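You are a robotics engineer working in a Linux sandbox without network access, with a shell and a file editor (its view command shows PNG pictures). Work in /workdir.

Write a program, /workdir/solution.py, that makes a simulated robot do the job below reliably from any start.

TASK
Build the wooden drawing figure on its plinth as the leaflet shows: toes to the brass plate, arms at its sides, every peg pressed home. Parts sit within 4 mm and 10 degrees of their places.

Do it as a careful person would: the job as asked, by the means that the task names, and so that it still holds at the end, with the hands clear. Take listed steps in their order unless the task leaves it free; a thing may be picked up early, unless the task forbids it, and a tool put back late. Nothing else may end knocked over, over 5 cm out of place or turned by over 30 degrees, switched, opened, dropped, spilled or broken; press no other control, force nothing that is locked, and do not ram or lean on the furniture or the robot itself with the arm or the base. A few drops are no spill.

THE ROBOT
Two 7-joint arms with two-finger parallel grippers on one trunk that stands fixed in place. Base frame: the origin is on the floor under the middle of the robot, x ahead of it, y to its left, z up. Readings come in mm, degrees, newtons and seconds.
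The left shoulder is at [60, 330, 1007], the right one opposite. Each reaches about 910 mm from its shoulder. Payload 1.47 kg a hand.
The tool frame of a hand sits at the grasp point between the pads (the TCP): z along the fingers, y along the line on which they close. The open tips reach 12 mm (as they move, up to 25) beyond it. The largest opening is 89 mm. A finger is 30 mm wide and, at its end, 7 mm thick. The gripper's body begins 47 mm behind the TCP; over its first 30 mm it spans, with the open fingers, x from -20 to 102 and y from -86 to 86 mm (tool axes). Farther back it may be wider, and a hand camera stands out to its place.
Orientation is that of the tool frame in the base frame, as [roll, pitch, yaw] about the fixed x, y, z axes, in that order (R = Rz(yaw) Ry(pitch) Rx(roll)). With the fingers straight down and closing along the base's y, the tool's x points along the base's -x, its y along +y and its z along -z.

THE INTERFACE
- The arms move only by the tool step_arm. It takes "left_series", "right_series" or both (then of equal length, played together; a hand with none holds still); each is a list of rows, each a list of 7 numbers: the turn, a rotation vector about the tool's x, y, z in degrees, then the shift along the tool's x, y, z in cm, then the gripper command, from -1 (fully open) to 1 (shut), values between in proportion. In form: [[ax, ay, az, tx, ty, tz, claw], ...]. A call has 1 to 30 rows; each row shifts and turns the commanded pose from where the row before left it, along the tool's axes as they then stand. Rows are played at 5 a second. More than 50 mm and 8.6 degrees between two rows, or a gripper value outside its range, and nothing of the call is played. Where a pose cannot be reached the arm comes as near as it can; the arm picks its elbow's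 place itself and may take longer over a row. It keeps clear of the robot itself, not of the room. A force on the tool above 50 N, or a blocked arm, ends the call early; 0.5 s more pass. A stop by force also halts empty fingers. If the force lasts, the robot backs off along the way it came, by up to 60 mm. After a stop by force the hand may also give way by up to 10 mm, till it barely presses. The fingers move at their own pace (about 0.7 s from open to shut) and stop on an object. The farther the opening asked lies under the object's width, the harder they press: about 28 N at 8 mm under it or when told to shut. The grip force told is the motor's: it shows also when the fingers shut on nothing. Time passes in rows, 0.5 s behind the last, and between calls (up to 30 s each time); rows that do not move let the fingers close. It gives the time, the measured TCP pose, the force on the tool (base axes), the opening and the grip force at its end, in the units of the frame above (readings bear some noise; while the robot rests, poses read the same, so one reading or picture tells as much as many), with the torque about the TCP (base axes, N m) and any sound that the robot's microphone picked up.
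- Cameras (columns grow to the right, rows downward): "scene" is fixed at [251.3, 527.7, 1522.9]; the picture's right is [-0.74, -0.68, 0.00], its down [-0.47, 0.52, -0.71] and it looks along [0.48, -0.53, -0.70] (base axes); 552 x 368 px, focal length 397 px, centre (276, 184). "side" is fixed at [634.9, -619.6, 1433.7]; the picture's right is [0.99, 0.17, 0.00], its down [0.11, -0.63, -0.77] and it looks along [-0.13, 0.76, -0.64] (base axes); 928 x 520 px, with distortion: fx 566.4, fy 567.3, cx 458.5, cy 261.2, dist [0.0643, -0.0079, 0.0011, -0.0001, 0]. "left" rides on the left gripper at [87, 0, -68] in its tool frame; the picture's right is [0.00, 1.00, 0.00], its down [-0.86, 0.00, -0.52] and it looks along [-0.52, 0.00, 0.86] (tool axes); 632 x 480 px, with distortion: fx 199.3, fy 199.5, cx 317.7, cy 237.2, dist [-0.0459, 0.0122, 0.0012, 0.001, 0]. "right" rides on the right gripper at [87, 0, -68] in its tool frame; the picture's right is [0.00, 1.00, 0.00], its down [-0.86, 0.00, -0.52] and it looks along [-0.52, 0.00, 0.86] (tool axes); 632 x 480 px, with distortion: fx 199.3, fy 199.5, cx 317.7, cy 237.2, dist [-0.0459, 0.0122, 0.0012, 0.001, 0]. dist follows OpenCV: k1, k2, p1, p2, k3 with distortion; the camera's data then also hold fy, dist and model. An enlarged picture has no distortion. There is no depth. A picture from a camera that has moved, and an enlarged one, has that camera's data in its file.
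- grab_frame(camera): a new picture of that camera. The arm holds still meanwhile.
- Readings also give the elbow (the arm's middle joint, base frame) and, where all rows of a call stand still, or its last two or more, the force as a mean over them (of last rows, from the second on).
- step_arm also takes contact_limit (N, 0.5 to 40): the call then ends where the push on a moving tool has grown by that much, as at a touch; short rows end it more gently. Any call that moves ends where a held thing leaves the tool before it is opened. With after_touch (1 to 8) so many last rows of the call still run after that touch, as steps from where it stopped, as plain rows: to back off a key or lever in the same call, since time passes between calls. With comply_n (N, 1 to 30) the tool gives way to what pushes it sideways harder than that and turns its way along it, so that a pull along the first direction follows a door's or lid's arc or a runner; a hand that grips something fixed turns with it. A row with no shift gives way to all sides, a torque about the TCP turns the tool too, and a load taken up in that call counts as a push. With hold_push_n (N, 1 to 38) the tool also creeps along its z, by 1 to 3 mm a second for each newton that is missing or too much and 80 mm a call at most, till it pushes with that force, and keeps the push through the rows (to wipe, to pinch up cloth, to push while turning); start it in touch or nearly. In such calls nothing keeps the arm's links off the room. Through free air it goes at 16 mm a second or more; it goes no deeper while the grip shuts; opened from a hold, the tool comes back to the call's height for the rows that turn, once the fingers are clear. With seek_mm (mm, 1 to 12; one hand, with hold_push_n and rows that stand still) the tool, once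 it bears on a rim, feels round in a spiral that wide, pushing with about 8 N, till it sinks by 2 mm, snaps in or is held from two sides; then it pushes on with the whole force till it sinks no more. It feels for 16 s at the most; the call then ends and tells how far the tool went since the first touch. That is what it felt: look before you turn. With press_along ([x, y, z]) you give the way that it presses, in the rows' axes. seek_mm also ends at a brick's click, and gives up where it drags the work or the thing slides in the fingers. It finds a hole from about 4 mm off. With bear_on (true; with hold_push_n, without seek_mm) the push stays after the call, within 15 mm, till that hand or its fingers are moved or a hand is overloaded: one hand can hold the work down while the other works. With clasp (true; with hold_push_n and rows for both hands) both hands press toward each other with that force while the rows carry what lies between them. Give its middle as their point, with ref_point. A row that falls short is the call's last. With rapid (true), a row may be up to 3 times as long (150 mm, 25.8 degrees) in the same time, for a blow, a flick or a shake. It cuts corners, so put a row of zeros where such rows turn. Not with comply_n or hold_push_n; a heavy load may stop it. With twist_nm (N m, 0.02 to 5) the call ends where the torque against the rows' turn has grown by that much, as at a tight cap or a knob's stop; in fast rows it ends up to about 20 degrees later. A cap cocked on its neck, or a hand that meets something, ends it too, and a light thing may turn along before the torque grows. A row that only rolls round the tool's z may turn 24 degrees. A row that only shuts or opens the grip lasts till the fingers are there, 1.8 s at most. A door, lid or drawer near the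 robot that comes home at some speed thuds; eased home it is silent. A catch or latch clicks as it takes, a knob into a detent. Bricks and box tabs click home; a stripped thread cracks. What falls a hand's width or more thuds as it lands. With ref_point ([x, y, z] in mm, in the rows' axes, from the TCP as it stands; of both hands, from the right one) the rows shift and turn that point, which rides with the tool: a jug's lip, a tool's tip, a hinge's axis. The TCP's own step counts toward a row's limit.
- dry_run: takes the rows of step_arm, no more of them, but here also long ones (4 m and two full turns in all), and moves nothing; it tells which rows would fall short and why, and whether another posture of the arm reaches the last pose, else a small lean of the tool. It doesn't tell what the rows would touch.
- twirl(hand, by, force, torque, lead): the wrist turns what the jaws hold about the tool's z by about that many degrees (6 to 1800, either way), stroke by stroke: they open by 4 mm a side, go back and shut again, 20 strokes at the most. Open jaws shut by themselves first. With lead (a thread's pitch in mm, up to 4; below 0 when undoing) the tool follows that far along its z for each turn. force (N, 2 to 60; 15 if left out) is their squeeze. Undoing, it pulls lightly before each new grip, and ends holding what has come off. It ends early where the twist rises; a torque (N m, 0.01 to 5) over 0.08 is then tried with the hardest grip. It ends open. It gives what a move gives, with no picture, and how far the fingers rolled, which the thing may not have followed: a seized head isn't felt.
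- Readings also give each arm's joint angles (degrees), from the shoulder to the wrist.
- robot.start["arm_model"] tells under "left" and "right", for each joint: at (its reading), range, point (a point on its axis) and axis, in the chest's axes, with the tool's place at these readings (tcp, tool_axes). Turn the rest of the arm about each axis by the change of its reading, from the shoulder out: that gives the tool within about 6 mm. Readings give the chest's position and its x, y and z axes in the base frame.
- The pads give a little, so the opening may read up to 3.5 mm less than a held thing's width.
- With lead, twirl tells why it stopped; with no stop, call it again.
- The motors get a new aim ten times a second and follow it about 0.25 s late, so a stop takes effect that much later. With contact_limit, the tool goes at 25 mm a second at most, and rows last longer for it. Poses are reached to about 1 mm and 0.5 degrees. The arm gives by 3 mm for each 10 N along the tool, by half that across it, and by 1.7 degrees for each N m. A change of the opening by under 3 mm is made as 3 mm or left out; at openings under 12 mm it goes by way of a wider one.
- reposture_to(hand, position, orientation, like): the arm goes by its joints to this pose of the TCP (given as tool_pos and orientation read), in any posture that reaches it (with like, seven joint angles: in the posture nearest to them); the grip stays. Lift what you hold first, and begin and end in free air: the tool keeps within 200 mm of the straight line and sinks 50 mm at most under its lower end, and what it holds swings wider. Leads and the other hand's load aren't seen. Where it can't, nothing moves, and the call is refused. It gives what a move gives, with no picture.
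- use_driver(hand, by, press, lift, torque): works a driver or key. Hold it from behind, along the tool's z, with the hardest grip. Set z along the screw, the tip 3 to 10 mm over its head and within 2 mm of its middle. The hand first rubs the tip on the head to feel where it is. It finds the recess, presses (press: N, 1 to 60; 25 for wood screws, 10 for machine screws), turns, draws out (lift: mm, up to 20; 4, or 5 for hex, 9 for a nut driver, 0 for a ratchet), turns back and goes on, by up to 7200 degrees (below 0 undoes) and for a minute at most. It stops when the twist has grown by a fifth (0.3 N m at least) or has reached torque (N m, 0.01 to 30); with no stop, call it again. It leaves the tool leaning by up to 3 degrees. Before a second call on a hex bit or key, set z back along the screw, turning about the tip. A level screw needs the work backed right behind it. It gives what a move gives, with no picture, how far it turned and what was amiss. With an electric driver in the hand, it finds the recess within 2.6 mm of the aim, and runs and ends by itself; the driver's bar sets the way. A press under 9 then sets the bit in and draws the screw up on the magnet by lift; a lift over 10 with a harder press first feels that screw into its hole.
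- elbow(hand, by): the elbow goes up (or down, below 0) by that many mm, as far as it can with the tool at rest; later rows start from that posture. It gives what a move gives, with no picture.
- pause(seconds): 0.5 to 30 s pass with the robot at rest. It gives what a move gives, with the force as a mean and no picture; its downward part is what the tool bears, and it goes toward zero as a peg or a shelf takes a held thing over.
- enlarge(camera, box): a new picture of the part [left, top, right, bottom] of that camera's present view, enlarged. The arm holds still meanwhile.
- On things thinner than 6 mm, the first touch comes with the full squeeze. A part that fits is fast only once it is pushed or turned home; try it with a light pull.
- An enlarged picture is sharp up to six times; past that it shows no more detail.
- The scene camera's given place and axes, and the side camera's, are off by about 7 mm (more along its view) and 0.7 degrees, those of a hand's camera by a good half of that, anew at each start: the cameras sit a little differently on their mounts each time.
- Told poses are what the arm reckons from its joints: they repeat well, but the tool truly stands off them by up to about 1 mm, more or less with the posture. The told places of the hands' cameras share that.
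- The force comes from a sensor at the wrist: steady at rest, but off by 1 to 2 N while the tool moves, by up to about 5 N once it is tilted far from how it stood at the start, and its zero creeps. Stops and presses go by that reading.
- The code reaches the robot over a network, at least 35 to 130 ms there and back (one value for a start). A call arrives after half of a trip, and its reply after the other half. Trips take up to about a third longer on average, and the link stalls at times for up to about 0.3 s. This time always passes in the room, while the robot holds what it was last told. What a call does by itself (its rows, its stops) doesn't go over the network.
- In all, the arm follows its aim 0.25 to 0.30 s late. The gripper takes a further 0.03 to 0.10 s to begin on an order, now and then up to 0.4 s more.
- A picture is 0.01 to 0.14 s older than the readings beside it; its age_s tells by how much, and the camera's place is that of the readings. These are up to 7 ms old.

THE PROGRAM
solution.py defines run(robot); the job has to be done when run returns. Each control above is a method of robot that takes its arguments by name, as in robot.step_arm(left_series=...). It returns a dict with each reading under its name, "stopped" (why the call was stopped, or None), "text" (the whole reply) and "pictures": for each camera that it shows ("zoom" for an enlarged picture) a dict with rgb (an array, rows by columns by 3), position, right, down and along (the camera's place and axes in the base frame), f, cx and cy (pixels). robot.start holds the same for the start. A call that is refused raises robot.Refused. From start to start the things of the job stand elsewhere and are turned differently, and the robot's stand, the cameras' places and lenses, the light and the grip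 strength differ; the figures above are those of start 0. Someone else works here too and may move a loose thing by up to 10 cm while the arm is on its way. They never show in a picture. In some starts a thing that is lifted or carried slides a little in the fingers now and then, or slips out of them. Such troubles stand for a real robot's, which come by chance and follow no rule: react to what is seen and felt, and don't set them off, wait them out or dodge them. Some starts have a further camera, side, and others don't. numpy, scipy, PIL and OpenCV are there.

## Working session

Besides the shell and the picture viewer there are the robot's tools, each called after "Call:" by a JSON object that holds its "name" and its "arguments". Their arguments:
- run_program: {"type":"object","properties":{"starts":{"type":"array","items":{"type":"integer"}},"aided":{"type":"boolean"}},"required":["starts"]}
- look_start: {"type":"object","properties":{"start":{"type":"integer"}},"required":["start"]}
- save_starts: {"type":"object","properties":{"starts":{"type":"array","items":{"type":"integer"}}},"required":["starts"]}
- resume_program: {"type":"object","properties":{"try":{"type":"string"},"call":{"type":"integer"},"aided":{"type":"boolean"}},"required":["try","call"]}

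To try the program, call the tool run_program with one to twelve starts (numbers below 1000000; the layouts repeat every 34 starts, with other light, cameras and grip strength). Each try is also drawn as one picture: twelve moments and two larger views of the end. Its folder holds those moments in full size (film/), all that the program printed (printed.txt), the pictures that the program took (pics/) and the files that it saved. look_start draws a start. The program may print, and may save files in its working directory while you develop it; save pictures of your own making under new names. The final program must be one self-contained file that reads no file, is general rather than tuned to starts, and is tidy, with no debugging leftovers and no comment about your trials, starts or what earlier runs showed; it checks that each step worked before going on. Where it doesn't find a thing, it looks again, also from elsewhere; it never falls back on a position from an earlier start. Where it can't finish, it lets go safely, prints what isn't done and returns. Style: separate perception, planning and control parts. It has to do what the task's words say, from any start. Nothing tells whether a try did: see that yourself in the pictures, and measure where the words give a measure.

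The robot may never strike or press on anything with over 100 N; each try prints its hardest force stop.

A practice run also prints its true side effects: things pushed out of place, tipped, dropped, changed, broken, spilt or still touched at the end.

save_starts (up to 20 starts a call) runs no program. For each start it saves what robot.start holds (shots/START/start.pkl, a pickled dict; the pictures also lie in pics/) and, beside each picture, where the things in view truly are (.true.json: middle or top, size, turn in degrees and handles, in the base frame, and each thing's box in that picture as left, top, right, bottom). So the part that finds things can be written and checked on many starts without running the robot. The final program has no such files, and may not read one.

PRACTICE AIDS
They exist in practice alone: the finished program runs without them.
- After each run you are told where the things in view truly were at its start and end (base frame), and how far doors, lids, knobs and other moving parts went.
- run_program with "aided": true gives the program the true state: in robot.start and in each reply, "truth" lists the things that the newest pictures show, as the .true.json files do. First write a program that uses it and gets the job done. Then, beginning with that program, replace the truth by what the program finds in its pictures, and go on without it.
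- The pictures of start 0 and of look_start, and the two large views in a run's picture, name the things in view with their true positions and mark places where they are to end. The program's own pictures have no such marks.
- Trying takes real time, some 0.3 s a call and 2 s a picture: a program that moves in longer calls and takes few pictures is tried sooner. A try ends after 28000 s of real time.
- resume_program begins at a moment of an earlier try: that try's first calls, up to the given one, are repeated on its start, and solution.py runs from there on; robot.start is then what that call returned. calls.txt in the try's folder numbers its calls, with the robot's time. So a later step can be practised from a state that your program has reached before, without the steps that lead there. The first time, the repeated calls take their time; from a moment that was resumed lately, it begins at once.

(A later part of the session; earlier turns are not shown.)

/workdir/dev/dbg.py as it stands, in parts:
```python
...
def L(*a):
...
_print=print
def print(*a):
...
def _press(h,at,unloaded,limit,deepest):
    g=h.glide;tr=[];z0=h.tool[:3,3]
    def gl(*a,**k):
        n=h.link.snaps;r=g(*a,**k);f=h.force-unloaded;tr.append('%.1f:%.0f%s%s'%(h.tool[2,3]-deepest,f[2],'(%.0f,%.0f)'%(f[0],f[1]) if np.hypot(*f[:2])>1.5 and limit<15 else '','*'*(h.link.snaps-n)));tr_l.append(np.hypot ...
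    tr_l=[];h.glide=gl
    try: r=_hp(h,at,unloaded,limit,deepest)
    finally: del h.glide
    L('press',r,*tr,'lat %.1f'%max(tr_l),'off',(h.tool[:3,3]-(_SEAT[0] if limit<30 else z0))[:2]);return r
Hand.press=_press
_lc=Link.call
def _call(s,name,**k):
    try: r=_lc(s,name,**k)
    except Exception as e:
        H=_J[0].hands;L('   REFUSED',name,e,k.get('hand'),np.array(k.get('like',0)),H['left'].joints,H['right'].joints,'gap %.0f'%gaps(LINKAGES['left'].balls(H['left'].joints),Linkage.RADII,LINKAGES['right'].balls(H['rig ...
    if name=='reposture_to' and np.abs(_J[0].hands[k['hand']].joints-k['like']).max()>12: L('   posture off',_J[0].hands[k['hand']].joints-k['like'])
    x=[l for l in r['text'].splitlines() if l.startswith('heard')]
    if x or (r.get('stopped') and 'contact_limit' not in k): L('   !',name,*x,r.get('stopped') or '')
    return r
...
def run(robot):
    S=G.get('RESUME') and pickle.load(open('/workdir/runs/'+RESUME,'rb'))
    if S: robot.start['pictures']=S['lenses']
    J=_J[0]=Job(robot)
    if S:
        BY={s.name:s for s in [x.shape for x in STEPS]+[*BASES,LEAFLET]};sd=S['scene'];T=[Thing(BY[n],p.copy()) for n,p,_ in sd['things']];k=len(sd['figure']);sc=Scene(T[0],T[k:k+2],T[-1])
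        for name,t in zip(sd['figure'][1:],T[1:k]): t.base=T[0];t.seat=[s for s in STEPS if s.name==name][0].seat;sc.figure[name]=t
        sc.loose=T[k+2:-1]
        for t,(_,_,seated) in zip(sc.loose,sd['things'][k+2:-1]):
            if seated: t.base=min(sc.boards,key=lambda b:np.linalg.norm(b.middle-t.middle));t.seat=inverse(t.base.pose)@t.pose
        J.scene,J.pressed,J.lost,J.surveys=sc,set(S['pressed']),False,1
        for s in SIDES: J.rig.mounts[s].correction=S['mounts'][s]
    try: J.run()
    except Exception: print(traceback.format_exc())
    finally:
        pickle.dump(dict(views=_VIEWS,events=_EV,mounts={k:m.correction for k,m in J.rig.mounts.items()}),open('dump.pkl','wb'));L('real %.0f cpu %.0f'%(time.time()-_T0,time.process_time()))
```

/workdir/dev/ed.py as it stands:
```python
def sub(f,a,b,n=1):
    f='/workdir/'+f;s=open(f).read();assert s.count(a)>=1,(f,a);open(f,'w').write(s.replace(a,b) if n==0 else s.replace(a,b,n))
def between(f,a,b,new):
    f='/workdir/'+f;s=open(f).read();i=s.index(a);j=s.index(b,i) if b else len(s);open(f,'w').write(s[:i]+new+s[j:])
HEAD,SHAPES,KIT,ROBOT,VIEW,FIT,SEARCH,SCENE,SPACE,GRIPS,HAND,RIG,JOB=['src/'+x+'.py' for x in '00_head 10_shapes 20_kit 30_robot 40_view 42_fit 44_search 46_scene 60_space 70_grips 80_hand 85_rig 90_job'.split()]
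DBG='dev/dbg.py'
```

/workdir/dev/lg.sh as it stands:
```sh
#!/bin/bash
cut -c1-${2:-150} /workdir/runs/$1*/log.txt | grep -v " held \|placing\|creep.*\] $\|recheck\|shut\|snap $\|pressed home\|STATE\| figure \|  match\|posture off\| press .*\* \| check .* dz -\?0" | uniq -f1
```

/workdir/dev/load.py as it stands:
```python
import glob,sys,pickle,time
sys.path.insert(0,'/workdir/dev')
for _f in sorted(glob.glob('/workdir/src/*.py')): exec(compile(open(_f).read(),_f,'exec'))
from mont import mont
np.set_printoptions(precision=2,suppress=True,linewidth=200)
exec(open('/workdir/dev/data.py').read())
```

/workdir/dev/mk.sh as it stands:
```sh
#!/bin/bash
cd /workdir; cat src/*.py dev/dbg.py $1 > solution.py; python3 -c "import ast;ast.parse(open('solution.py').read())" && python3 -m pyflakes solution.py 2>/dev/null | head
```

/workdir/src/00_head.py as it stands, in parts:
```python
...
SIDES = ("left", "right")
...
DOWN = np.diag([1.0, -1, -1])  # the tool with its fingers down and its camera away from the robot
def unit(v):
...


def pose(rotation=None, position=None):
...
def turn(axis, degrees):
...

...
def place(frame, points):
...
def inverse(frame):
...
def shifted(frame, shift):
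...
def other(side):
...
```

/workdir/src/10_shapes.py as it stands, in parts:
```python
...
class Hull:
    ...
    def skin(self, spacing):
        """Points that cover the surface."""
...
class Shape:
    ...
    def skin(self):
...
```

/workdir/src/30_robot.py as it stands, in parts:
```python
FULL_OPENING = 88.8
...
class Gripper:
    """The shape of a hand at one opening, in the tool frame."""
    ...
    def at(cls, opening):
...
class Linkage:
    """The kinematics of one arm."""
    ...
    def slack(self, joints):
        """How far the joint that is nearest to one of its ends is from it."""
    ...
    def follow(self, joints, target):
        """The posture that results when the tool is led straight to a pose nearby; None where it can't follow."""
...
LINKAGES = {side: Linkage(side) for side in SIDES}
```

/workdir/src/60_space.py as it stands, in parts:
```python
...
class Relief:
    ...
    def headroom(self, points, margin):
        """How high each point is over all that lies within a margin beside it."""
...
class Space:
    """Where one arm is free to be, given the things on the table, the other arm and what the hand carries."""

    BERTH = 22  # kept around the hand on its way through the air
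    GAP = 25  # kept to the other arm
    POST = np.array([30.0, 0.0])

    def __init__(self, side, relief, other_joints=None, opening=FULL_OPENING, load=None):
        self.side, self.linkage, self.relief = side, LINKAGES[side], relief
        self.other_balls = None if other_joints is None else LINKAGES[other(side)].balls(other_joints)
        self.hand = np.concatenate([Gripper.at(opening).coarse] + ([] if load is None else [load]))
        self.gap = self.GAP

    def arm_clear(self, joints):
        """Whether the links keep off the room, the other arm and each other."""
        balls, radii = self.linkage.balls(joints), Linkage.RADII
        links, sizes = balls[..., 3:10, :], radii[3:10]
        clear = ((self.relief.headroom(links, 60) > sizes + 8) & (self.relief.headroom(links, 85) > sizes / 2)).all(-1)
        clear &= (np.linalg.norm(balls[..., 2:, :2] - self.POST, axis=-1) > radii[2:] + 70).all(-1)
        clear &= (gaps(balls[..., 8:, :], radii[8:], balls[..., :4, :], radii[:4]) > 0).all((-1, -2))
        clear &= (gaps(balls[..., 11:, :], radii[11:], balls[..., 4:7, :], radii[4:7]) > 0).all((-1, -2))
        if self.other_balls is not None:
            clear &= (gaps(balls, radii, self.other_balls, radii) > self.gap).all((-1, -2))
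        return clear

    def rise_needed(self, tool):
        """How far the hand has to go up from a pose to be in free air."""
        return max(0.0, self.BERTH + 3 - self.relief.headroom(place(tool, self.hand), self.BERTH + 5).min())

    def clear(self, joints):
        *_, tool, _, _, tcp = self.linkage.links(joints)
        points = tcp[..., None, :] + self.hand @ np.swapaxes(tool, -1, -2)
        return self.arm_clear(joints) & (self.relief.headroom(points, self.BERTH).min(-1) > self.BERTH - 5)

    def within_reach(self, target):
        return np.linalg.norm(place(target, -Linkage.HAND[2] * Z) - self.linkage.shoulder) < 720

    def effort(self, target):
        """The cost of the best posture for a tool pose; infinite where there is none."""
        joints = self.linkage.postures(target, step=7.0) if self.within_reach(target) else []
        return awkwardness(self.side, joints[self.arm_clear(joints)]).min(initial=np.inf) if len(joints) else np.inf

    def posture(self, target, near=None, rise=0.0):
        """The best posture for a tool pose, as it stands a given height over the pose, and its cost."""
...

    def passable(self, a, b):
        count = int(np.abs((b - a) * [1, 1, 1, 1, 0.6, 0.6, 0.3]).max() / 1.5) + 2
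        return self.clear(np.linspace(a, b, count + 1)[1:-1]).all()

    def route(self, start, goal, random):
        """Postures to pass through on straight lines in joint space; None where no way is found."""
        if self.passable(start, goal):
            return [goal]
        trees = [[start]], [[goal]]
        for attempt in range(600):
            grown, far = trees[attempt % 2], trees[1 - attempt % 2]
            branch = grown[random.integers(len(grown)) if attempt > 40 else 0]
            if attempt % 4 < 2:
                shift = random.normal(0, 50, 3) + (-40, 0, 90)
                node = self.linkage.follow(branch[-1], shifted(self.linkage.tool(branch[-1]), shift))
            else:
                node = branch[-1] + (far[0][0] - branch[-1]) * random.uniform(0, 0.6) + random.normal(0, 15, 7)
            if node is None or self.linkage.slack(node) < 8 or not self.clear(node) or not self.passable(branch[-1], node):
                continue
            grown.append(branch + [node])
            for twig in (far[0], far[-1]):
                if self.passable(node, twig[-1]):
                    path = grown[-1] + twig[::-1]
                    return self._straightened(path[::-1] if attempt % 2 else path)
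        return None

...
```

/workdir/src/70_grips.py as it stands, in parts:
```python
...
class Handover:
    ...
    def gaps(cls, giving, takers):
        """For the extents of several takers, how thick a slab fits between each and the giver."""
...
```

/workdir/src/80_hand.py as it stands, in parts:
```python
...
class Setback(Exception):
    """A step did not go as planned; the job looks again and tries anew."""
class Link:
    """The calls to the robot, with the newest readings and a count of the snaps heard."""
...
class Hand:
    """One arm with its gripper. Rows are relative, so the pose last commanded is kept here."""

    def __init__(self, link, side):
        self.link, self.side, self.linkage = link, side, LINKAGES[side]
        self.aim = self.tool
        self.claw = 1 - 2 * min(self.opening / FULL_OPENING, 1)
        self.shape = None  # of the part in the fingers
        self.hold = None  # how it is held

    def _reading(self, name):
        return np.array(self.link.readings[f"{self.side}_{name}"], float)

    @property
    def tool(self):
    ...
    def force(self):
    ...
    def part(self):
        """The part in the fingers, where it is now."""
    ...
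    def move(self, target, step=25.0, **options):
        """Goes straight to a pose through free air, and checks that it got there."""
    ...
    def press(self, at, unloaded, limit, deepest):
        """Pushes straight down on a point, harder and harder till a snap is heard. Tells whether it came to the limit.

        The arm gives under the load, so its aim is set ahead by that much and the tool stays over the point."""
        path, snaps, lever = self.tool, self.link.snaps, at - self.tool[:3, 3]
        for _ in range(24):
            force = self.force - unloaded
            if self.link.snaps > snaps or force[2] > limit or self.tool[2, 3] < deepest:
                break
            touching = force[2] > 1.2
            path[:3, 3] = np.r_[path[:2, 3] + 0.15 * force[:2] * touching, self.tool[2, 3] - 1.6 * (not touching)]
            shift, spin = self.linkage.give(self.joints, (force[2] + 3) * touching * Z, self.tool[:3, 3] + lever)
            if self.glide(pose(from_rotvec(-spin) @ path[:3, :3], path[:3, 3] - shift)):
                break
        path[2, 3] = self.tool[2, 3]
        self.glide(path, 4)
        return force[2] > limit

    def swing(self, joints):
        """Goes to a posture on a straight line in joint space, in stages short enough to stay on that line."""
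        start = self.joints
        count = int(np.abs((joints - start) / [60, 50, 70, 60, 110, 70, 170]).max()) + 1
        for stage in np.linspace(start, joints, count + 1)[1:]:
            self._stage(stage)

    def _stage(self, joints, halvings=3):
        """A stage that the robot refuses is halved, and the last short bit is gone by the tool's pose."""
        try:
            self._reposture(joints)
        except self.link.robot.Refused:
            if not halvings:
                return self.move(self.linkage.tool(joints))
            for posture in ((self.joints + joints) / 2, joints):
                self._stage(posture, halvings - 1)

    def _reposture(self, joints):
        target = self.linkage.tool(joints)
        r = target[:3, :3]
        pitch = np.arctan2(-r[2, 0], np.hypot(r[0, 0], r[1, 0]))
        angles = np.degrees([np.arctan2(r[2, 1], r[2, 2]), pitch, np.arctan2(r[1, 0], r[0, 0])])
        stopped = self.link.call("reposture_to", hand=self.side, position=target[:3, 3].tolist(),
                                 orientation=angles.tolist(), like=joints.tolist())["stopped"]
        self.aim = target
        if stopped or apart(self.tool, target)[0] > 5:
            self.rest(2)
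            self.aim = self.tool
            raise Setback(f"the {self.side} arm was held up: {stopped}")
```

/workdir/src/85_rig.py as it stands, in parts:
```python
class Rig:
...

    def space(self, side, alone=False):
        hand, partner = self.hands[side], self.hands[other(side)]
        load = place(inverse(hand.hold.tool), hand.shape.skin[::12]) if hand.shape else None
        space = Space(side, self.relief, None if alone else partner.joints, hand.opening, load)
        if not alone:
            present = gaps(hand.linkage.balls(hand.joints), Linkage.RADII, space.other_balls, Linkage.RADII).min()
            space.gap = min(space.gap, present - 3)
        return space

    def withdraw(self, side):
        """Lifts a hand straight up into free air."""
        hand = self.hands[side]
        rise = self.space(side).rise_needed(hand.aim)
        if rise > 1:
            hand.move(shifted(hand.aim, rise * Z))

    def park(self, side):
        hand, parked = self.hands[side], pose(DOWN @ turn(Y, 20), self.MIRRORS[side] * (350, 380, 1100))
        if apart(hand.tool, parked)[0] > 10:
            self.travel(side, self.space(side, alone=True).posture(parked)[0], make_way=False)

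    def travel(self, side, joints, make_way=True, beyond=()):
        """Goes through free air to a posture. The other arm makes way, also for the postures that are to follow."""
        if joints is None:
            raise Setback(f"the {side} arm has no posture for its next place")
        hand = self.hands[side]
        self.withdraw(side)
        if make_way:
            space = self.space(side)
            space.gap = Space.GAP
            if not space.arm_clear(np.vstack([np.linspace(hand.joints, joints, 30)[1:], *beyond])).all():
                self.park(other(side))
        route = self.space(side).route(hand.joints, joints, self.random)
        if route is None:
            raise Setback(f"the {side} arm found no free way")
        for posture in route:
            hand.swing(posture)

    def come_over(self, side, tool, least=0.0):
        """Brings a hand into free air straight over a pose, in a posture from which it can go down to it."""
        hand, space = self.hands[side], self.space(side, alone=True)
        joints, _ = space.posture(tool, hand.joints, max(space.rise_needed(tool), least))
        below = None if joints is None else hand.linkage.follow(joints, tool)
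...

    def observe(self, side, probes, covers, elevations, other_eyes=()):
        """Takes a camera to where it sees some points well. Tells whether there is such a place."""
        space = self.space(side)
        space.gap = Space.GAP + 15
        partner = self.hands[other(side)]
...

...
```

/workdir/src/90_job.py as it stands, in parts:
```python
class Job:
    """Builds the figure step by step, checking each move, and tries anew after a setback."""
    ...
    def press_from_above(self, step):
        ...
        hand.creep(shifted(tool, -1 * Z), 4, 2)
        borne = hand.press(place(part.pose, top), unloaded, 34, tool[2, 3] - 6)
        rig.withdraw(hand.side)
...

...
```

```bash
cd /workdir; dev/lg.sh 031_start21 200 | head -70; dev/lg.sh 031_start3 170 | head -90
```

```text
 130 surveyed cpu 21 missing ['foot'] plinth [635.3  66.5] -173.4 leaflet [811. 247.] -90
 130 PLAN foot lean 0 [555. 241. 764.] left direct cost 2.62 w 16.10 open 32.10 tilt 15 cpu 1
 169 creep left [ 0.3 -0.5  5. ] F [-0.1 -0.1  0.1] STOP
 172 press False 0.7:0 -1.4:0 -1.3:0 lat 0.8 off [ 0.3 -0.6]
 183 press True 3.4:1 3.4:2 3.2:6 2.7:9 2.6:13 2.5:17 0.7:18 0.1:22 0.0:26 0.6:3 lat 2.1 off [ 0.3 -0.8]
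 281 surveyed cpu 14 missing [] plinth [635.2  66.6] -173.4 leaflet [832. 245.] -91
 281 PLAN foot lean 93 [691. 374. 749.] left MOVE cost 13.29 w 39.36 open 55.36 tilt 0 cpu 2
 302 LAY
 402 surveyed cpu 15 missing [] plinth [635.   66.4] -173.4 leaflet [833. 245.] -90
 402 PLAN foot lean 91 [651. 450. 748.] left HANDOVER cost 15.72 w 39.00 open 55.00 tilt 1 cpu 1
 416 HANDOVER [575.   4. 859.] w 16.10 gap 3.01
 435 handed right
 462 creep right [0.3 0.2 6.1] F [-0.2  0.1  0. ] STOP
 465 press False 3.8:3 -1.5:1(1,2) -1.7:0 lat 2.4 off [-0.6 -0.5]
 473 PLAN shin lean 0 [614. 321. 785.] left direct cost 1.48 w 19.60 open 35.60 tilt 15 cpu 5
 537 PLAN shin lean 0 [670. 240. 785.] left direct cost 1.59 w 19.60 open 35.60 tilt 15 cpu 2
 596 PLAN thigh lean 0 [614. 241. 786.] left direct cost 1.41 w 26.20 open 42.20 tilt 30 cpu 4
 664 PLAN thigh lean 0 [669. 321. 786.] left direct cost 1.52 w 26.20 open 42.20 tilt 15 cpu 2
 732 PLAN pelvis lean 0 [615. -67. 770.] left direct cost 4.37 w 35.20 open 51.20 tilt 30 cpu 1
 796 press True 2.6:0 2.1:2 2.1:6 2.1:10 2.1:15 2.1:18 2.0:21 0.5:23 0.3:1 lat 0.8 off [-0.6  0.3]
 822 press True 4.2:2 4.2:5 4.1:8 4.1:12 4.1:15 4.1:18 4.2:22 4.2:26 4.2:29 4.2:34 4.1:37 4.4:1 lat 1.2 off [0.  0.1]
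 823 PLAN waist ball lean 1 [556. -56. 763.] left direct cost 2.53 w 28.10 open 44.10 tilt 1 cpu 1
 879 PLAN chest lean 83 [ 634. -174.  771.] right direct cost 8.13 w 55.20 open 71.20 tilt 11 cpu 1
 942 PLAN neck lean 1 [ 560. -111.  761.] left direct cost 4.33 w 14.80 open 30.80 tilt 1 cpu 1
1010 PLAN arm lean 0 [682. -74. 841.] right direct cost 3.05 w 19.60 open 35.60 tilt 30 cpu 1
1018 >> arm: the right arm found no free way
1018 PLAN arm lean 0 [682. -74. 841.] right direct cost 3.05 w 19.60 open 35.60 tilt 30 cpu 1
1023 >> arm: the right arm found no free way
1023 PLAN arm lean 0 [682. -74. 841.] right direct cost 3.05 w 19.60 open 35.60 tilt 30 cpu 1
1028 >> arm: the right arm found no free way
1028 PLAN arm lean 0 [682. -74. 841.] right direct cost 3.05 w 19.60 open 35.60 tilt 30 cpu 1
1032 >> arm: the right arm found no free way
1032 PLAN arm lean 0 [682. -74. 841.] right direct cost 3.05 w 19.60 open 35.60 tilt 30 cpu 1
1037 >> arm: the right arm found no free way
1037 PLAN arm lean 0 [682. -74. 841.] right direct cost 3.05 w 19.60 open 35.60 tilt 30 cpu 1
1042 >> arm: the right arm found no free way
1042 PLAN arm lean 0 [682. -74. 841.] right direct cost 3.05 w 19.60 open 35.60 tilt 30 cpu 1
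1047 >> arm: the right arm found no free way
1047 PLAN arm lean 0 [682. -74. 841.] right direct cost 3.05 w 19.60 open 35.60 tilt 30 cpu 1
1052 >> arm: the right arm found no free way
1052 PLAN arm lean 0 [682. -74. 841.] right direct cost 3.05 w 19.60 open 35.60 tilt 30 cpu 1
1056 >> arm: the right arm found no free way
1056 PLAN arm lean 0 [682. -74. 841.] right direct cost 3.05 w 19.60 open 35.60 tilt 30 cpu 1
1061 >> arm: the right arm found no free way
1061 PLAN arm lean 0 [682. -74. 841.] right direct cost 3.05 w 19.60 open 35.60 tilt 30 cpu 1
1066 >> arm: the right arm found no free way
1066 PLAN arm lean 0 [682. -74. 841.] right direct cost 3.05 w 19.60 open 35.60 tilt 30 cpu 1
1071 >> arm: the right arm found no free way
1071 PLAN arm lean 0 [682. -74. 841.] right direct cost 3.05 w 19.60 open 35.60 tilt 30 cpu 1
1076 >> arm: the right arm found no free way
1076 >> while parking: the right arm found no free way
1076 >> Not done: left arm, right arm, head.
1076 real 743 cpu 188
 113 surveyed cpu 24 missing [] plinth [603.6  95.4] 85.7 leaflet [834. 279.] -90
 113 PLAN foot lean 1 [556. 321. 764.] left direct cost 2.92 w 16.10 open 32.10 tilt 1 cpu 1
 161 creep left [ 0.4 -0.   5.7] F [-0.1  0.   0. ] STOP
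 167 press True 3.4:4(-2,1) 0.3:4 0.1:8(-2,1) -0.1:12 0.5:1(-2,1) lat 2.3 off [-0.3  0.3]
 176 PLAN foot lean 93 [698. 380. 749.] left MOVE cost 13.29 w 39.65 open 55.65 tilt 0 cpu 2
 200 LAY
 224 PLAN foot lean 94 [645. 446. 747.] left HANDOVER cost 13.47 w 8.30 open 24.30 tilt 5 cpu 1
 242 >> foot: it does not show in the fingers
 242 LAY
 260 PLAN foot lean 93 [644. 446. 747.] left HANDOVER cost 12.89 w 8.30 open 24.30 tilt 4 cpu 0
 275 HANDOVER [565.   2. 861.] w 16.10 gap 6.72
 299 handed right
 299 >> foot: it can't be placed from this grip
 299 LAY
 310 creep right [ 0.1 -0.2  0.8] F [ 0.5 -0.2  1.7] STOP
 326 PLAN foot lean 17 [ 616. -255.  751.] right direct cost 4.94 w 16.10 open 32.10 tilt 17 cpu 1
 364 creep right [0.5 0.1 6. ] F [-0.2 -0.4 -0.2] STOP
 367 press False 3.8:2 -0.6:0(2,1) -0.7:0 lat 2.6 off [-0.2 -0.3]
 377 PLAN shin lean 85 [520. 193. 747.] left MOVE cost 14.05 w 72.01 open 88.01 tilt 0 cpu 2
 404 LAY
 498 surveyed cpu 12 missing ['shin'] plinth [603.5  95.2] 85.7 leaflet [819. 281.] -86
 498 PLAN shin lean 85 [510. 359. 748.] left direct cost 7.27 w 19.10 open 26.10 tilt 5 cpu 1
 625 surveyed cpu 12 missing ['shin'] plinth [603.6  95. ] 85.7 leaflet [834. 279.] -90
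 625 >> shin: it was not found
 700 surveyed cpu 10 missing ['shin'] plinth [603.3  95.2] 85.7 leaflet [835. 279.] -90
 700 >> shin: it was not found
 782 surveyed cpu 11 missing ['shin'] plinth [603.6  95. ] 85.7 leaflet [834. 279.] -90
 782 >> shin: it was not found
 854 surveyed cpu 11 missing [] plinth [603.6  95.2] 85.7 leaflet [807. 302.] -90
 854 PLAN shin lean 90 [583. 442. 748.] left direct cost 5.02 w 19.60 open 35.60 tilt 45 cpu 1
 876    REFUSED reposture_to it found no way there; nothing moved left [ -2.   -3.    4.3 139.7 -64.8  14.1 -19.3] [-36.3  -9.2  -7.1 161.7 -76.8 -29.6  38.7] [ -7.5 -53.
 921 PLAN thigh lean 0 [616. 241. 786.] left direct cost 1.31 w 26.20 open 42.20 tilt 15 cpu 3
 965 creep left [-0.1 -0.   3.8] F [-0.1 -0.2  0.2] STOP
 968 press False 0.9:0 -0.5:0 -0.4:-0 lat 0.4 off [-0.2 -0. ]
 981 PLAN thigh lean 0 [671. 321. 786.] left direct cost 1.51 w 26.20 open 42.20 tilt 15 cpu 2
1037 PLAN pelvis lean 0 [592. -55. 770.] left direct cost 4.26 w 35.20 open 51.20 tilt 30 cpu 0
1108 press False 2.6:0 2.3:2 2.2:5 2.2:7 2.2:10 2.2:14 2.2:16 1.9:19 1.9:22 -2.4:19 -1.7:0 lat 1.4 off [-0.2 -0.1]
1134 press True 4.0:2 3.9:7 3.9:12 3.9:16 3.9:21 3.8:26 3.8:31 3.8:35 4.0:1 lat 0.6 off [0.2 0.2]
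1136 PLAN waist ball lean 0 [532. -57. 763.] left direct cost 2.33 w 28.10 open 44.10 tilt 0 cpu 1
1198    ! reposture_to heard: thud, thud, thud, thud 
1209 creep left [ 0.3 -0.7  6.8] F [0.2 0.1 0.3] STOP
1214 press True 4.6:3 4.6:6 4.5:10 4.8:1 lat 0.7 off [-0.3 -0.4]
1256 PLAN chest lean 0 [ 616. -137.  784.] right direct cost 1.77 w 33.50 open 49.50 tilt 30 cpu 0
1266 >> chest: it is not where it was seen
1379 surveyed cpu 26 missing ['arm', 'chest', 'head'] plinth [602.3  98. ] 86.5 leaflet [834. 279.] -90
1379 >> chest: it was not found
1474 surveyed cpu 21 missing ['arm', 'chest', 'head'] plinth [602.1  98.2] 86.5 leaflet [834. 279.] -90
1474 >> chest: it was not found
1581 surveyed cpu 23 missing ['arm', 'chest', 'head'] plinth [602.2  98.1] 86.5 leaflet [820. 284.] -95
1581 >> chest: it was not found
1660 surveyed cpu 13 missing ['chest', 'head'] plinth [602.2  98.4] 86.4 leaflet [834. 279.] -90
1660 >> chest: it was not found
1712 surveyed cpu 14 missing ['chest', 'head'] plinth [602.3  98.1] 86.4 leaflet [834. 279.] -90
1712 >> chest: it was not found
1779 surveyed cpu 12 missing ['chest', 'head'] plinth [602.2  98.2] 86.6 leaflet [834. 279.] -90
1779 >> chest: it was not found
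1794 >> Not done: chest, neck, left arm, right arm, head.
1794 real 1111 cpu 283
```

```bash
cd /workdir; cat dev/r2.py; head -c 1500 runs/031_start26/calls.txt; ls runs/031_start26; cat dev/x7.py
```

```text
exec(open('/workdir/dev/load.py').read())
import re
np.set_printoptions(precision=0,suppress=True,linewidth=200)
for f in sorted(glob.glob('/workdir/runs/*/log.txt')):
    ev=[(float(l[:4]),np.array(re.findall(r'\[([^\]]*)\]',l)[0].split(),float)) for l in open(f) if 'posture off' in l]
    ev=[e for e in ev if abs(e[1][1])>3]
    if not ev: continue
    d=pickle.load(open(f.replace('log.txt','dump.pkl'),'rb'));calls=[l.split() for l in open(f.replace('log.txt','calls.txt'))]
    pics=[c for c in calls if c[3]=='enlarge'];pics=pics[-len(d['views']):]
    for t,diff in ev:
        i=min((i for i,c in enumerate(calls) if c[3]=='reposture_to'),key=lambda i:abs(float(calls[i][1])-t))
        n=next(k for k,c in enumerate(pics) if int(c[0])>i);v=d['views'][n];best=None
        for s in SIDES:
            P=LINKAGES[s].postures(v['tools'][s],-3,0.5)
            if not len(P): continue
            e=np.abs(P[None]-P[:,None]-diff).max(-1);a,b=np.unravel_index(e.argmin(),e.shape)
            if best is None or e.min()<best[0]: best=e.min(),s,P[a],P[b]
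        e,s,a,b=best;K=LINKAGES[s]
        print(f.split('/')[3],t,[c[3][:4] for c in calls[i+1:i+3]],'err %.0f'%e,s,'like',a,'got',b,'tcp',v['tools'][s][:3,3],'elb',K.links(a)[4],'wr',K.links(a)[5],'other',v['tools'][other(s)][:3,3])
1 3.5 s reposture_to
2 5.6 s reposture_to
3 9.0 s reposture_to
4 12.4 s reposture_to
5 13.2 s step_arm
6 13.3 s enlarge
7 16.1 s reposture_to
8 18.8 s reposture_to
9 19.7 s step_arm
10 19.7 s enlarge
11 22.0 s reposture_to
12 22.9 s step_arm
13 22.9 s enlarge
14 24.5 s reposture_to
15 28.1 s reposture_to
16 28.9 s step_arm
17 29.0 s enlarge
18 32.1 s reposture_to
19 35.6 s reposture_to
20 36.5 s step_arm
21 36.5 s enlarge
22 39.3 s reposture_to
23 42.2 s reposture_to
24 43.1 s step_arm
25 43.1 s enlarge
26 45.5 s reposture_to
27 46.3 s step_arm
28 46.4 s enlarge
29 47.6 s reposture_to
30 50.7 s reposture_to
31 51.6 s step_arm
32 51.6 s enlarge
33 52.9 s step_arm
34 53.0 s enlarge
35 54.3 s step_arm
36 54.4 s enlarge
37 80.5 s reposture_to
38 83.1 s reposture_to
39 84.9 s reposture_to
40 86.5 s step_arm
41 86.6 s enlarge
42 90.2 s reposture_to
43 91.0 s step_arm
44 91.1 s enlarge
45 94.6 s reposture_to
46 96.5 s reposture_to
47 99.0 s reposture_to
48 100.6 s reposture_to
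49 101.5 s step_arm
50 101.5 s enlarge
51 103.1 s reposture_to
52 104.8 s reposture_to
53 107.3 s reposture_to
54 108.2 s step_arm
55 108.2 s enlarge
56 110.9 s reposture_to
57 112.6 s reposture_to
58 113.8 s reposture_to
59 114.7 s step_arm
60 114.8 s enlarge
61 117.8 s reposture_to
62 118.6 s step_arm
63 118.7 s enlarge
64 122.5 s reposture_to
65 124.1 s reposture_to
66 125.8 s reposture_to
67 127.5 s reposture_to
68 128.4 s step_arm
69 128.4 s enlarge
70 131.4 s reposture_to
71 132.2 s step_arm
72 132.3 s ecalls.txt
dump.pkl
film
film.png
log.txt
ov
pics
printed.txt
solution.py
state_0158.pkl
state_0220.pkl
state_0347.pkl
state_0378.pkl
state_0459.pkl
state_0519.pkl
state_0633.pkl
state_0710.pkl
state_0794.pkl
state_0856.pkl
state_0906.pkl
state_0933.pkl
state_1005.pkl
state_1103.pkl
state_1130.pkl
state_1157.pkl
state_1185.pkl
state_1212.pkl
state_1274.pkl
state_1303.pkl
state_1345.pkl
state_1404.pkl
state_1452.pkl
state_1528.pkl

def run(robot):
    robot.start['pictures']={s:dict(f=199,cx=317,cy=237) for s in SIDES}
    rig=Rig(robot);np.set_printoptions(precision=0)
    class J: pass
    J.rig=rig;J.hands=rig.hands;_J[0]=J
    Link.call=_lc
    side,q=CASE;q=np.array(q,float);h=rig.hands[side];K=LINKAGES[side];a=h.joints;o=rig.hands[other(side)]
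    def go(q,tag):
        s=h.joints;J_=np.linspace(s,q,30);P=K.links(J_)[6];d=unit(P[-1]-P[0])
        g=gaps(K.balls(J_),Linkage.RADII,o.linkage.balls(o.joints),Linkage.RADII)
        info='gap %.0f %s dev %.0f sink %.0f'%(g.min(),[int(x) for x in np.unravel_index(g.argmin(),g.shape)],np.linalg.norm(np.cross(P-P[0],d),axis=1).max(),min(P[0,2],P[-1,2])-P[:,2].min())
        try: h._reposture(q);off=np.abs(h.joints-q).max();r='ok %.0f'%off+(' got %s'%h.joints if off>12 else '')
        except robot.Refused as e: r='REFUSED'
        except Setback as e: r='setback %s'%e
        _print(tag,q,P[-1],info,r);return r
    _print('start',a,h.tool[:3,3],'other',o.joints,o.tool[:3,3])
    for f in SEQ: go(a+(q-a)*f,'f %.2f'%f)
```

```bash
cd /workdir; grep -n "held up" runs/031_*/log.txt runs/031_*/printed.txt | head; cat runs/031_start15/printed.txt; cut -c1-160 runs/031_start15/log.txt | sed -n 1,140p
```

```text
runs/031_start15/log.txt:49: 407 >> foot: the right hand was held up: out of reach
runs/031_start15/log.txt:50: 409 >> foot: the right hand was held up: out of reach
runs/031_start15/log.txt:51: 410 >> foot: the right hand was held up: out of reach
runs/031_start15/log.txt:52: 412 >> foot: the right hand was held up: out of reach
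runs/031_start15/log.txt:53: 414 >> foot: the right hand was held up: out of reach
runs/031_start15/printed.txt:2:foot: the right hand was held up: out of reach
runs/031_start15/printed.txt:3:foot: the right hand was held up: out of reach
runs/031_start15/printed.txt:4:foot: the right hand was held up: out of reach
runs/031_start15/printed.txt:5:foot: the right hand was held up: out of reach
runs/031_start15/printed.txt:6:foot: the right hand was held up: out of reach
foot: it was not found
foot: the right hand was held up: out of reach
foot: the right hand was held up: out of reach
foot: the right hand was held up: out of reach
foot: the right hand was held up: out of reach
foot: the right hand was held up: out of reach
foot: it was not found
foot: it was not found
foot: it was not found
foot: it was not found
foot: it was not found
Not done: right foot, left shin, right shin, left thigh, right thigh, pelvis, waist ball, chest, neck, left arm, right arm, head.
  84   match chest 0.76 [ 729. -306.  754.] [ 729. -304.  754.] lean 83 [10, 11]
  98   match thigh 0.49 [558. 109. 752.] [558. 109. 753.] lean 89 [12, 13]
  98   match foot 0.32 [558. 109. 752.] [568. 116. 756.] lean 54 [12, 13]
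 108   match thigh 0.28 [562. 239. 748.] [547. 251. 760.] lean 105 [14, 15]
 108   match foot 0.57 [562. 239. 748.] [562. 236. 748.] lean 96 [14, 15]
 118   match thigh 0.27 [562. 239. 749.] [563. 252. 755.] lean 100 [16, 17]
 118   match foot 0.59 [562. 239. 749.] [562. 237. 749.] lean 96 [16, 17]
 118 surveyed cpu 22 missing ['thigh', 'foot'] plinth [678.6  12.9] 0.9 leaflet [854. 117.] -87
 118 STATE state_0118.pkl 118.2 left foot
 118 PLAN foot lean 0 [606. 141. 764.] left direct cost 3.50 w 16.10 open 32.10 tilt 15 cpu 1
 126 recheck foot 0.85 [-0.3 -2.1  0.3] [ 0.5 -0.4 -0.2] v 18
 130 creep left [-0.1 -0.2  0.6] F [-0.5  0.2  0. ] 
 131 shut left 14.10
 134 held foot 0.72 [0.2 1.3 0.2] [ 0.6  0.4 -0.2] v [19] cpu 0
 134 placing ('left', 1.7, array([ 0. , -0.3, -1. ]))
 139 creep left [ 0.2 -0.   0.2] F [ 0.  -0.6 -0.3] 
 152 held foot 0.70 [-0.1  0.1  0.5] [-0.8  0.   0.1] v [20, 21, 22] cpu 0
 152 figure [ 1.1 -0.6  0.6] 0.84 0.80 dev [ 1.1 -0.6  0.6] v [20, 21, 22] eyes [(85, 44), (-95, 28), (-180, 16)]
 154 creep left [-0.1  0.3  0. ] F [-0.9 -0.1  0.4] 
 157 creep left [ 0.  -0.2  5.6] F [ 0.4 -0.1 -0.2] STOP
 160 press False 1.3:-0 -0.7:-0 -0.5:-1 lat 0.5 off [ 0.1 -0.2]
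 166    ! step_arm heard: snap 
 168 press False 3.8:0 3.7:3 3.7:6 3.6:10 3.6:13 2.6:15* 2.6:0 lat 1.6 off [ 0.3 -0.4]
 170 check left foot dz 0.2 v 24 0.78 cam [-0.1  1.4 -0.1]
 170 >> left foot: pressed home
 228 recheck chest 0.77 [0.5 0.1 0.5] [-3.6 -0.8 -0.5] v 25
 254   match thigh 0.48 [558. 109. 752.] [558. 109. 753.] lean 90 [33, 34]
 254   match foot 0.34 [558. 109. 752.] [564. 118. 755.] lean 143 [33, 34]
 264   match thigh 0.26 [562. 239. 749.] [551. 233. 759.] lean 93 [35, 36]
 264   match foot 0.61 [562. 239. 749.] [562. 237. 749.] lean 96 [35, 36]
 264 surveyed cpu 17 missing ['thigh'] plinth [678.4  13.2] 0.9 leaflet [ 871. -100.] -93
 264 STATE state_0263.pkl 263.5 right foot
 264 PLAN foot lean 96 [562. 237. 749.] left MOVE cost 13.17 w 39.37 open 55.37 tilt 0 cpu 2
 272 recheck foot 0.78 [-0.4 -0.6  0.3] [-0.   0.5  1.2] v 37
 276 creep left [ 0.   0.1 -0. ] F [ 0.3  0.2 -0.2] 
 277 shut left 38.40
 280 LAY
 288 creep left [-0.4  0.2 -0. ] F [-0.1  0.   0.2] 
 299   match foot 0.56 [606. 340. 750.] [604. 340. 748.] lean 93 [38, 39]
 351 recheck chest 0.68 [0.2 1.1 0.7] [-0.2 -0.5 -0.2] v 40
 379   match thigh 0.47 [558. 109. 752.] [558. 109. 753.] lean 90 [48, 49]
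 379   match foot 0.35 [558. 109. 752.] [560. 118. 749.] lean 11 [48, 49]
 389   match foot 0.54 [605. 342. 748.] [604. 339. 748.] lean 93 [50, 51]
 402   match thigh 0.36 [806. -49. 753.] [807. -44. 762.] lean 111 [52, 53]
 402   match foot 0.37 [806. -49. 753.] [807. -47. 755.] lean 46 [52, 53]
 402 surveyed cpu 21 missing ['thigh', 'foot'] plinth [678.6  13.2] 1.0 leaflet [866. 326.] -85
 402 STATE state_0402.pkl 402.5 right foot
 402 >> foot: it was not found
 407 >> foot: the right hand was held up: out of reach
 409 >> foot: the right hand was held up: out of reach
 410 >> foot: the right hand was held up: out of reach
 412 >> foot: the right hand was held up: out of reach
 414 >> foot: the right hand was held up: out of reach
 463 recheck chest 0.73 [-0.3  1.6  1.6] [-2.9  1.3 -0.1] v 54
 490   match thigh 0.50 [558. 109. 752.] [558. 109. 753.] lean 89 [62, 63]
 490   match foot 0.36 [558. 109. 752.] [560. 118. 749.] lean 12 [62, 63]
 500   match foot 0.47 [605. 342. 748.] [605. 341. 749.] lean 92 [64, 65]
 500 surveyed cpu 17 missing ['thigh', 'foot'] plinth [678.5  13.2] 1.1 leaflet [882. 117.] -87
 500 STATE state_0499.pkl 499.9 right foot
 500 >> foot: it was not found
 546 recheck chest 0.74 [-0.1  1.6  1. ] [-3.2  0.5 -0.1] v 66
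 578   match thigh 0.50 [558. 109. 752.] [558. 109. 753.] lean 90 [74, 75]
 578   match foot 0.35 [558. 109. 752.] [561. 118. 755.] lean 136 [74, 75]
 588   match foot 0.55 [605. 342. 748.] [605. 340. 749.] lean 92 [76, 77]
 604   match thigh 0.33 [798. -58. 752.] [809. -54. 760.] lean 70 [78, 79]
 604   match foot 0.37 [798. -58. 752.] [802. -46. 756.] lean 70 [78, 79]
 615   match thigh 0.29 [796. -36. 752.] [814. -47. 760.] lean 97 [80, 81]
 615   match foot 0.44 [796. -36. 752.] [806. -31. 756.] lean 44 [80, 81]
 626   match thigh 0.30 [802. -87. 763.] [803. -69. 761.] lean 61 [82, 83]
 626   match foot 0.36 [802. -87. 763.] [810. -81. 756.] lean 104 [82, 83]
 626 surveyed cpu 26 missing ['thigh', 'foot'] plinth [678.5  12.9] 1.0 leaflet [865. 372.] -85
 626 STATE state_0626.pkl 626.4 right foot
 626 >> foot: it was not found
 679 recheck chest 0.72 [0.3 1.6 0.1] [-4.1 -0.3 -0.8] v 84
 705   match thigh 0.49 [558. 109. 752.] [558. 109. 753.] lean 90 [92, 93]
 705   match foot 0.33 [558. 109. 752.] [565. 107. 755.] lean 152 [92, 93]
 714   match foot 0.55 [604. 342. 748.] [604. 340. 748.] lean 92 [94, 95]
 714 surveyed cpu 16 missing ['thigh', 'foot'] plinth [678.5  13.1] 1.0 leaflet [853. 119.] -89
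 714 STATE state_0714.pkl 714.2 right foot
 714 >> foot: it was not found
 762 recheck chest 0.76 [-0.2  1.4  0.2] [-1.5  0.4 -0.3] v 96
 790   match thigh 0.49 [558. 109. 752.] [558. 109. 753.] lean 90 [104, 105]
 790   match foot 0.33 [558. 109. 752.] [560. 118. 749.] lean 12 [104, 105]
 800   match foot 0.55 [604. 342. 749.] [605. 340. 749.] lean 91 [106, 107]
 818   match thigh 0.35 [803. -34. 752.] [808. -33. 760.] lean 81 [108, 109]
 818   match foot 0.42 [803. -34. 752.] [807. -33. 753.] lean 53 [108, 109]
 829   match thigh 0.29 [800. -83. 759.] [816. -65. 753.] lean 99 [110, 111]
 829   match foot 0.39 [800. -83. 759.] [808. -80. 753.] lean 90 [110, 111]
 829 surveyed cpu 22 missing ['thigh', 'foot'] plinth [678.4  13.1] 1.0 leaflet [868. 371.] -86
 829 STATE state_0828.pkl 828.9 right foot
 829 >> foot: it was not found
 888 recheck chest 0.67 [0.2 1.4 0.5] [-2.1  0.1 -0.2] v 112
 912   match thigh 0.48 [558. 109. 752.] [558. 109. 753.] lean 90 [120, 121]
 912   match foot 0.32 [558. 109. 752.] [568. 116. 756.] lean 55 [120, 121]
 922   match foot 0.54 [605. 342. 749.] [604. 340. 749.] lean 91 [122, 123]
 922 surveyed cpu 15 missing ['thigh', 'foot'] plinth [678.6  13.2] 0.8 leaflet [864. 116.] -94
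 922 STATE state_0922.pkl 922.0 right foot
 922 >> foot: it was not found
 928 >> Not done: right foot, left shin, right shin, left thigh, right thigh, pelvis, waist ball, chest, neck, left arm, right arm, head.
 928 real 588 cpu 172
```

```bash
cd /workdir; cat > /tmp/e.py <<'EOF'
exec(open('/workdir/dev/ed.py').read())
between(SPACE,'    BERTH = 22','    def rise_needed','''    BERTH = 22  # kept around the hand on its way through the air
    GAP = 35  # kept to the other arm
    POST = np.array([30.0, 0.0])

    def __init__(self, side, relief, other_joints=None, opening=FULL_OPENING, load=None):
        self.side, self.linkage, self.relief = side, LINKAGES[side], relief
        self.other_balls = None if other_joints is None else LINKAGES[other(side)].balls(other_joints)
        self.hand = np.concatenate([Gripper.at(opening).coarse] + ([] if load is None else [load]))
        self.gap = self.GAP

    def _arm_room(self, joints):
        """The room to spare between the links and each of: the table, the trunk, the own arm and the other arm."""
        balls, radii = self.linkage.balls(joints), Linkage.RADII
        links, sizes = balls[..., 3:10, :], radii[3:10]
        rooms = [(self.relief.headroom(links, 60) - sizes - 8).min(-1), (self.relief.headroom(links, 85) - sizes / 2).min(-1),
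                 (np.linalg.norm(balls[..., 2:, :2] - self.POST, axis=-1) - radii[2:] - 70).min(-1),
                 gaps(balls[..., 8:, :], radii[8:], balls[..., :4, :], radii[:4]).min((-1, -2)),
                 gaps(balls[..., 11:, :], radii[11:], balls[..., 4:7, :], radii[4:7]).min((-1, -2))]
        if self.other_balls is not None:
            rooms.append(gaps(balls, radii, self.other_balls, radii).min((-1, -2)) - self.gap)
        return np.stack(rooms, -1)

    def _room(self, joints):
        """The same, and that between the hand and the table."""
        *_, tool, _, _, tcp = self.linkage.links(joints)
        points = tcp[..., None, :] + self.hand @ np.swapaxes(tool, -1, -2)
        below = self.relief.headroom(points, self.BERTH).min(-1, keepdims=True) - self.BERTH + 5
        return np.concatenate([self._arm_room(joints), below], -1)

    def arm_clear(self, joints):
        return (self._arm_room(joints) > 0).all(-1)

''')
between(SPACE,'    def clear(self, joints):','    def within_reach','')
between(SPACE,'    def passable','    def route','''    def passable(self, a, b):
        """Whether the straight line between two postures is free. Where room lacks at an end, it has to grow from there."""
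        count = int(np.abs((b - a) * [1, 1, 1, 1, 0.6, 0.6, 0.3]).max() / 1.5) + 2
        room = self._room(np.linspace(a, b, count + 1))
        least = np.minimum(np.maximum.accumulate(room), np.maximum.accumulate(room[::-1])[::-1]) - 3
        return (room > np.minimum(least, 0)).all()

''')
sub(SPACE,'''            if node is None or self.linkage.slack(node) < 8 or not self.clear(node) or not self.passable(branch[-1], node):
                continue
''','''            if node is None or self.linkage.slack(node) < 8 or self._room(node).min() < 0 or not self.passable(branch[-1], node):
                continue
''')
between(HAND,'    def swing','    def _reposture','''    def swing(self, joints):
        """Goes to a posture on a straight line in joint space, and tells whether the arm kept to that line.

        The stages are short, so that the robot has no cause to choose another way."""
        start = self.joints
        count = int(np.abs((joints - start) / self.STAGE).max()) + 1
        for stage in np.linspace(start, joints, count + 1)[1:]:
            try:
                self._reposture(stage)
            except self.link.robot.Refused:
                self.move(self.linkage.tool(stage))
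            if np.linalg.norm(self.linkage.balls(self.joints) - self.linkage.balls(stage), axis=1).max() > 30:
                return False
        return True

''')
sub(HAND,'''is kept here."""

''','''is kept here."""

    STAGE = np.array([20, 18, 22, 20, 28, 20, 35])  # the most that each joint turns in one call

''')
between(RIG,'    def space(','    def park','''    def space(self, side, alone=False):
        hand, partner = self.hands[side], self.hands[other(side)]
        load = place(inverse(hand.hold.tool), hand.shape.skin[::12]) if hand.shape else None
        return Space(side, self.relief, None if alone else partner.joints, hand.opening, load)

    def withdraw(self, side):
        """Lifts a hand into free air: straight up, or as steeply as the arm's reach allows."""
        hand = self.hands[side]
        for _ in range(3):
            rise = self.space(side).rise_needed(hand.aim)
            if rise < 1:
                break
            inward = unit((hand.linkage.shoulder - hand.aim[:3, 3]) * (1, 1, 0))
            targets = [shifted(hand.aim, rise * (Z + slant * inward)) for slant in (0, 0.2, 0.5, 1, 2)]
            hand.move(next((target for target in targets if hand.linkage.follow(hand.joints, target) is not None), targets[0]))

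''')
between(RIG,'''        if make_way:
''','    def come_over','''        if make_way and not self.space(side).arm_clear(np.vstack([np.linspace(hand.joints, joints, 30)[1:], *beyond])).all():
            self.park(other(side))
        for _ in range(4):
            route = self.space(side).route(hand.joints, joints, self.random)
            if route is None:
                break
            if all(hand.swing(posture) for posture in route):
                return
        raise Setback(f"the {side} arm found no free way")

''')
sub(RIG,"space.gap = Space.GAP + 15","space.gap = Space.GAP + 10")
sub(HAND,'''        path, snaps, lever = self.tool, self.link.snaps, at - self.tool[:3, 3]
''','''        path, snaps, lever = self.tool, self.link.snaps, at - self.tool[:3, 3]
''')
sub(HAND,"till a snap is heard. Tells whether it came to the limit.","till a snap is heard. Gives the force that it came to.")
sub(HAND,"        return force[2] > limit\n","        return force[2]\n")
sub(JOB,"borne = hand.press(place(part.pose, top), unloaded, 34, tool[2, 3] - 6)","borne = hand.press(place(part.pose, top), unloaded, 30, tool[2, 3] - 6) > 27")
sub(DBG,"""    try: r=_lc(s,name,**k)
""","""    H=_J[0].hands;rec=name=='reposture_to' and [s.readings['time'],k['hand'],H[k['hand']].joints,np.array(k['like']),H[other(k['hand'])].joints,H[k['hand']].shape is not None,None]
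    if rec: _REP.append(rec)
    try: r=_lc(s,name,**k)
""")
sub(DBG,"""    if name=='reposture_to' and np.abs(_J[0].hands[k['hand']].joints-k['like']).max()>12: L('   posture off',_J[0].hands[k['hand']].joints-k['like'])
""","""    if rec:
        rec[-1]=q=H[k['hand']].joints;K=LINKAGES[k['hand']]
        if np.linalg.norm(K.balls(q)-K.balls(rec[3]),axis=1).max()>30: L('   POSTURE OFF',k['hand'],q-rec[3],'from',rec[2],'like',rec[3],'gap %.0f'%gaps(K.balls(np.linspace(rec[2],rec[3],9)),Linkage.RADII,LINKAGES[other(k['hand'])].balls(rec[4]),Linkage.RADII).min())
""")
sub(DBG,"_lc=Link.call\n","_lc=Link.call;_REP=[]\n")
sub(DBG,"dict(views=_VIEWS,events=_EV,","dict(views=_VIEWS,events=_EV,rep=_REP,")
sub(DBG,"L('press',r,*tr,","L('press','%.0f'%r,*tr,")
EOF
python3 /tmp/e.py; grep -n "\.clear(\|\.gap\b" src/*.py
```

```text
src/60_space.py:67:        self.gap = self.GAP
src/60_space.py:78:            rooms.append(gaps(balls, radii, self.other_balls, radii).min((-1, -2)) - self.gap)
src/85_rig.py:66:        space.gap = Space.GAP + 10
```

```bash
cd /workdir; cat > /tmp/e.py <<'EOF'
exec(open('/workdir/dev/ed.py').read())
sub(SPACE,'''        if self.passable(start, goal):
            return [goal]
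''','''        if self._room(goal).min() < -self.gap:
            return None
        if self.passable(start, goal):
            return [goal]
''')
EOF
python3 /tmp/e.py; cat > dev/x8.py <<'EOF'

def run(robot):
    J=_J[0]=Job(robot);rig=J.rig;R=np.random.default_rng(int(abs(robot.start['left_tool_pos'][0])*10));t0=time.time()
    n=0
    while time.time()-t0<420:
        side=SIDES[R.integers(2)];n+=1
        p=np.array([R.uniform(540,700),R.uniform(-120,120),R.uniform(950,1060)])
        T=pose(turn(Z,R.uniform(0,360))@turn(Y,R.uniform(0,70))@DOWN@turn(Z,R.uniform(0,360)),p)
        sp=rig.space(side,alone=True)
        if sp.effort(T)>5 or sp.rise_needed(T): continue
        try:
            rig.come_over(side,T)
            tip=place(T,25*Z);eyes=[rig.hands[side].eye]
            for k in range(2):
                if rig.observe(other(side),tip+8*np.array([X,-X,Y,-Y,-Z]),[],(12,25,40),eyes): eyes.append(rig.hands[other(side)].eye)
        except Setback as e: print(str(e))
    pickle.dump(dict(rep=_REP),open('dump.pkl','wb'));_print('calls',len(_REP),'time',rig.link.readings['time'],'cpu',time.process_time())
EOF
dev/mk.sh dev/x8.py
```

```text
(no output)
```

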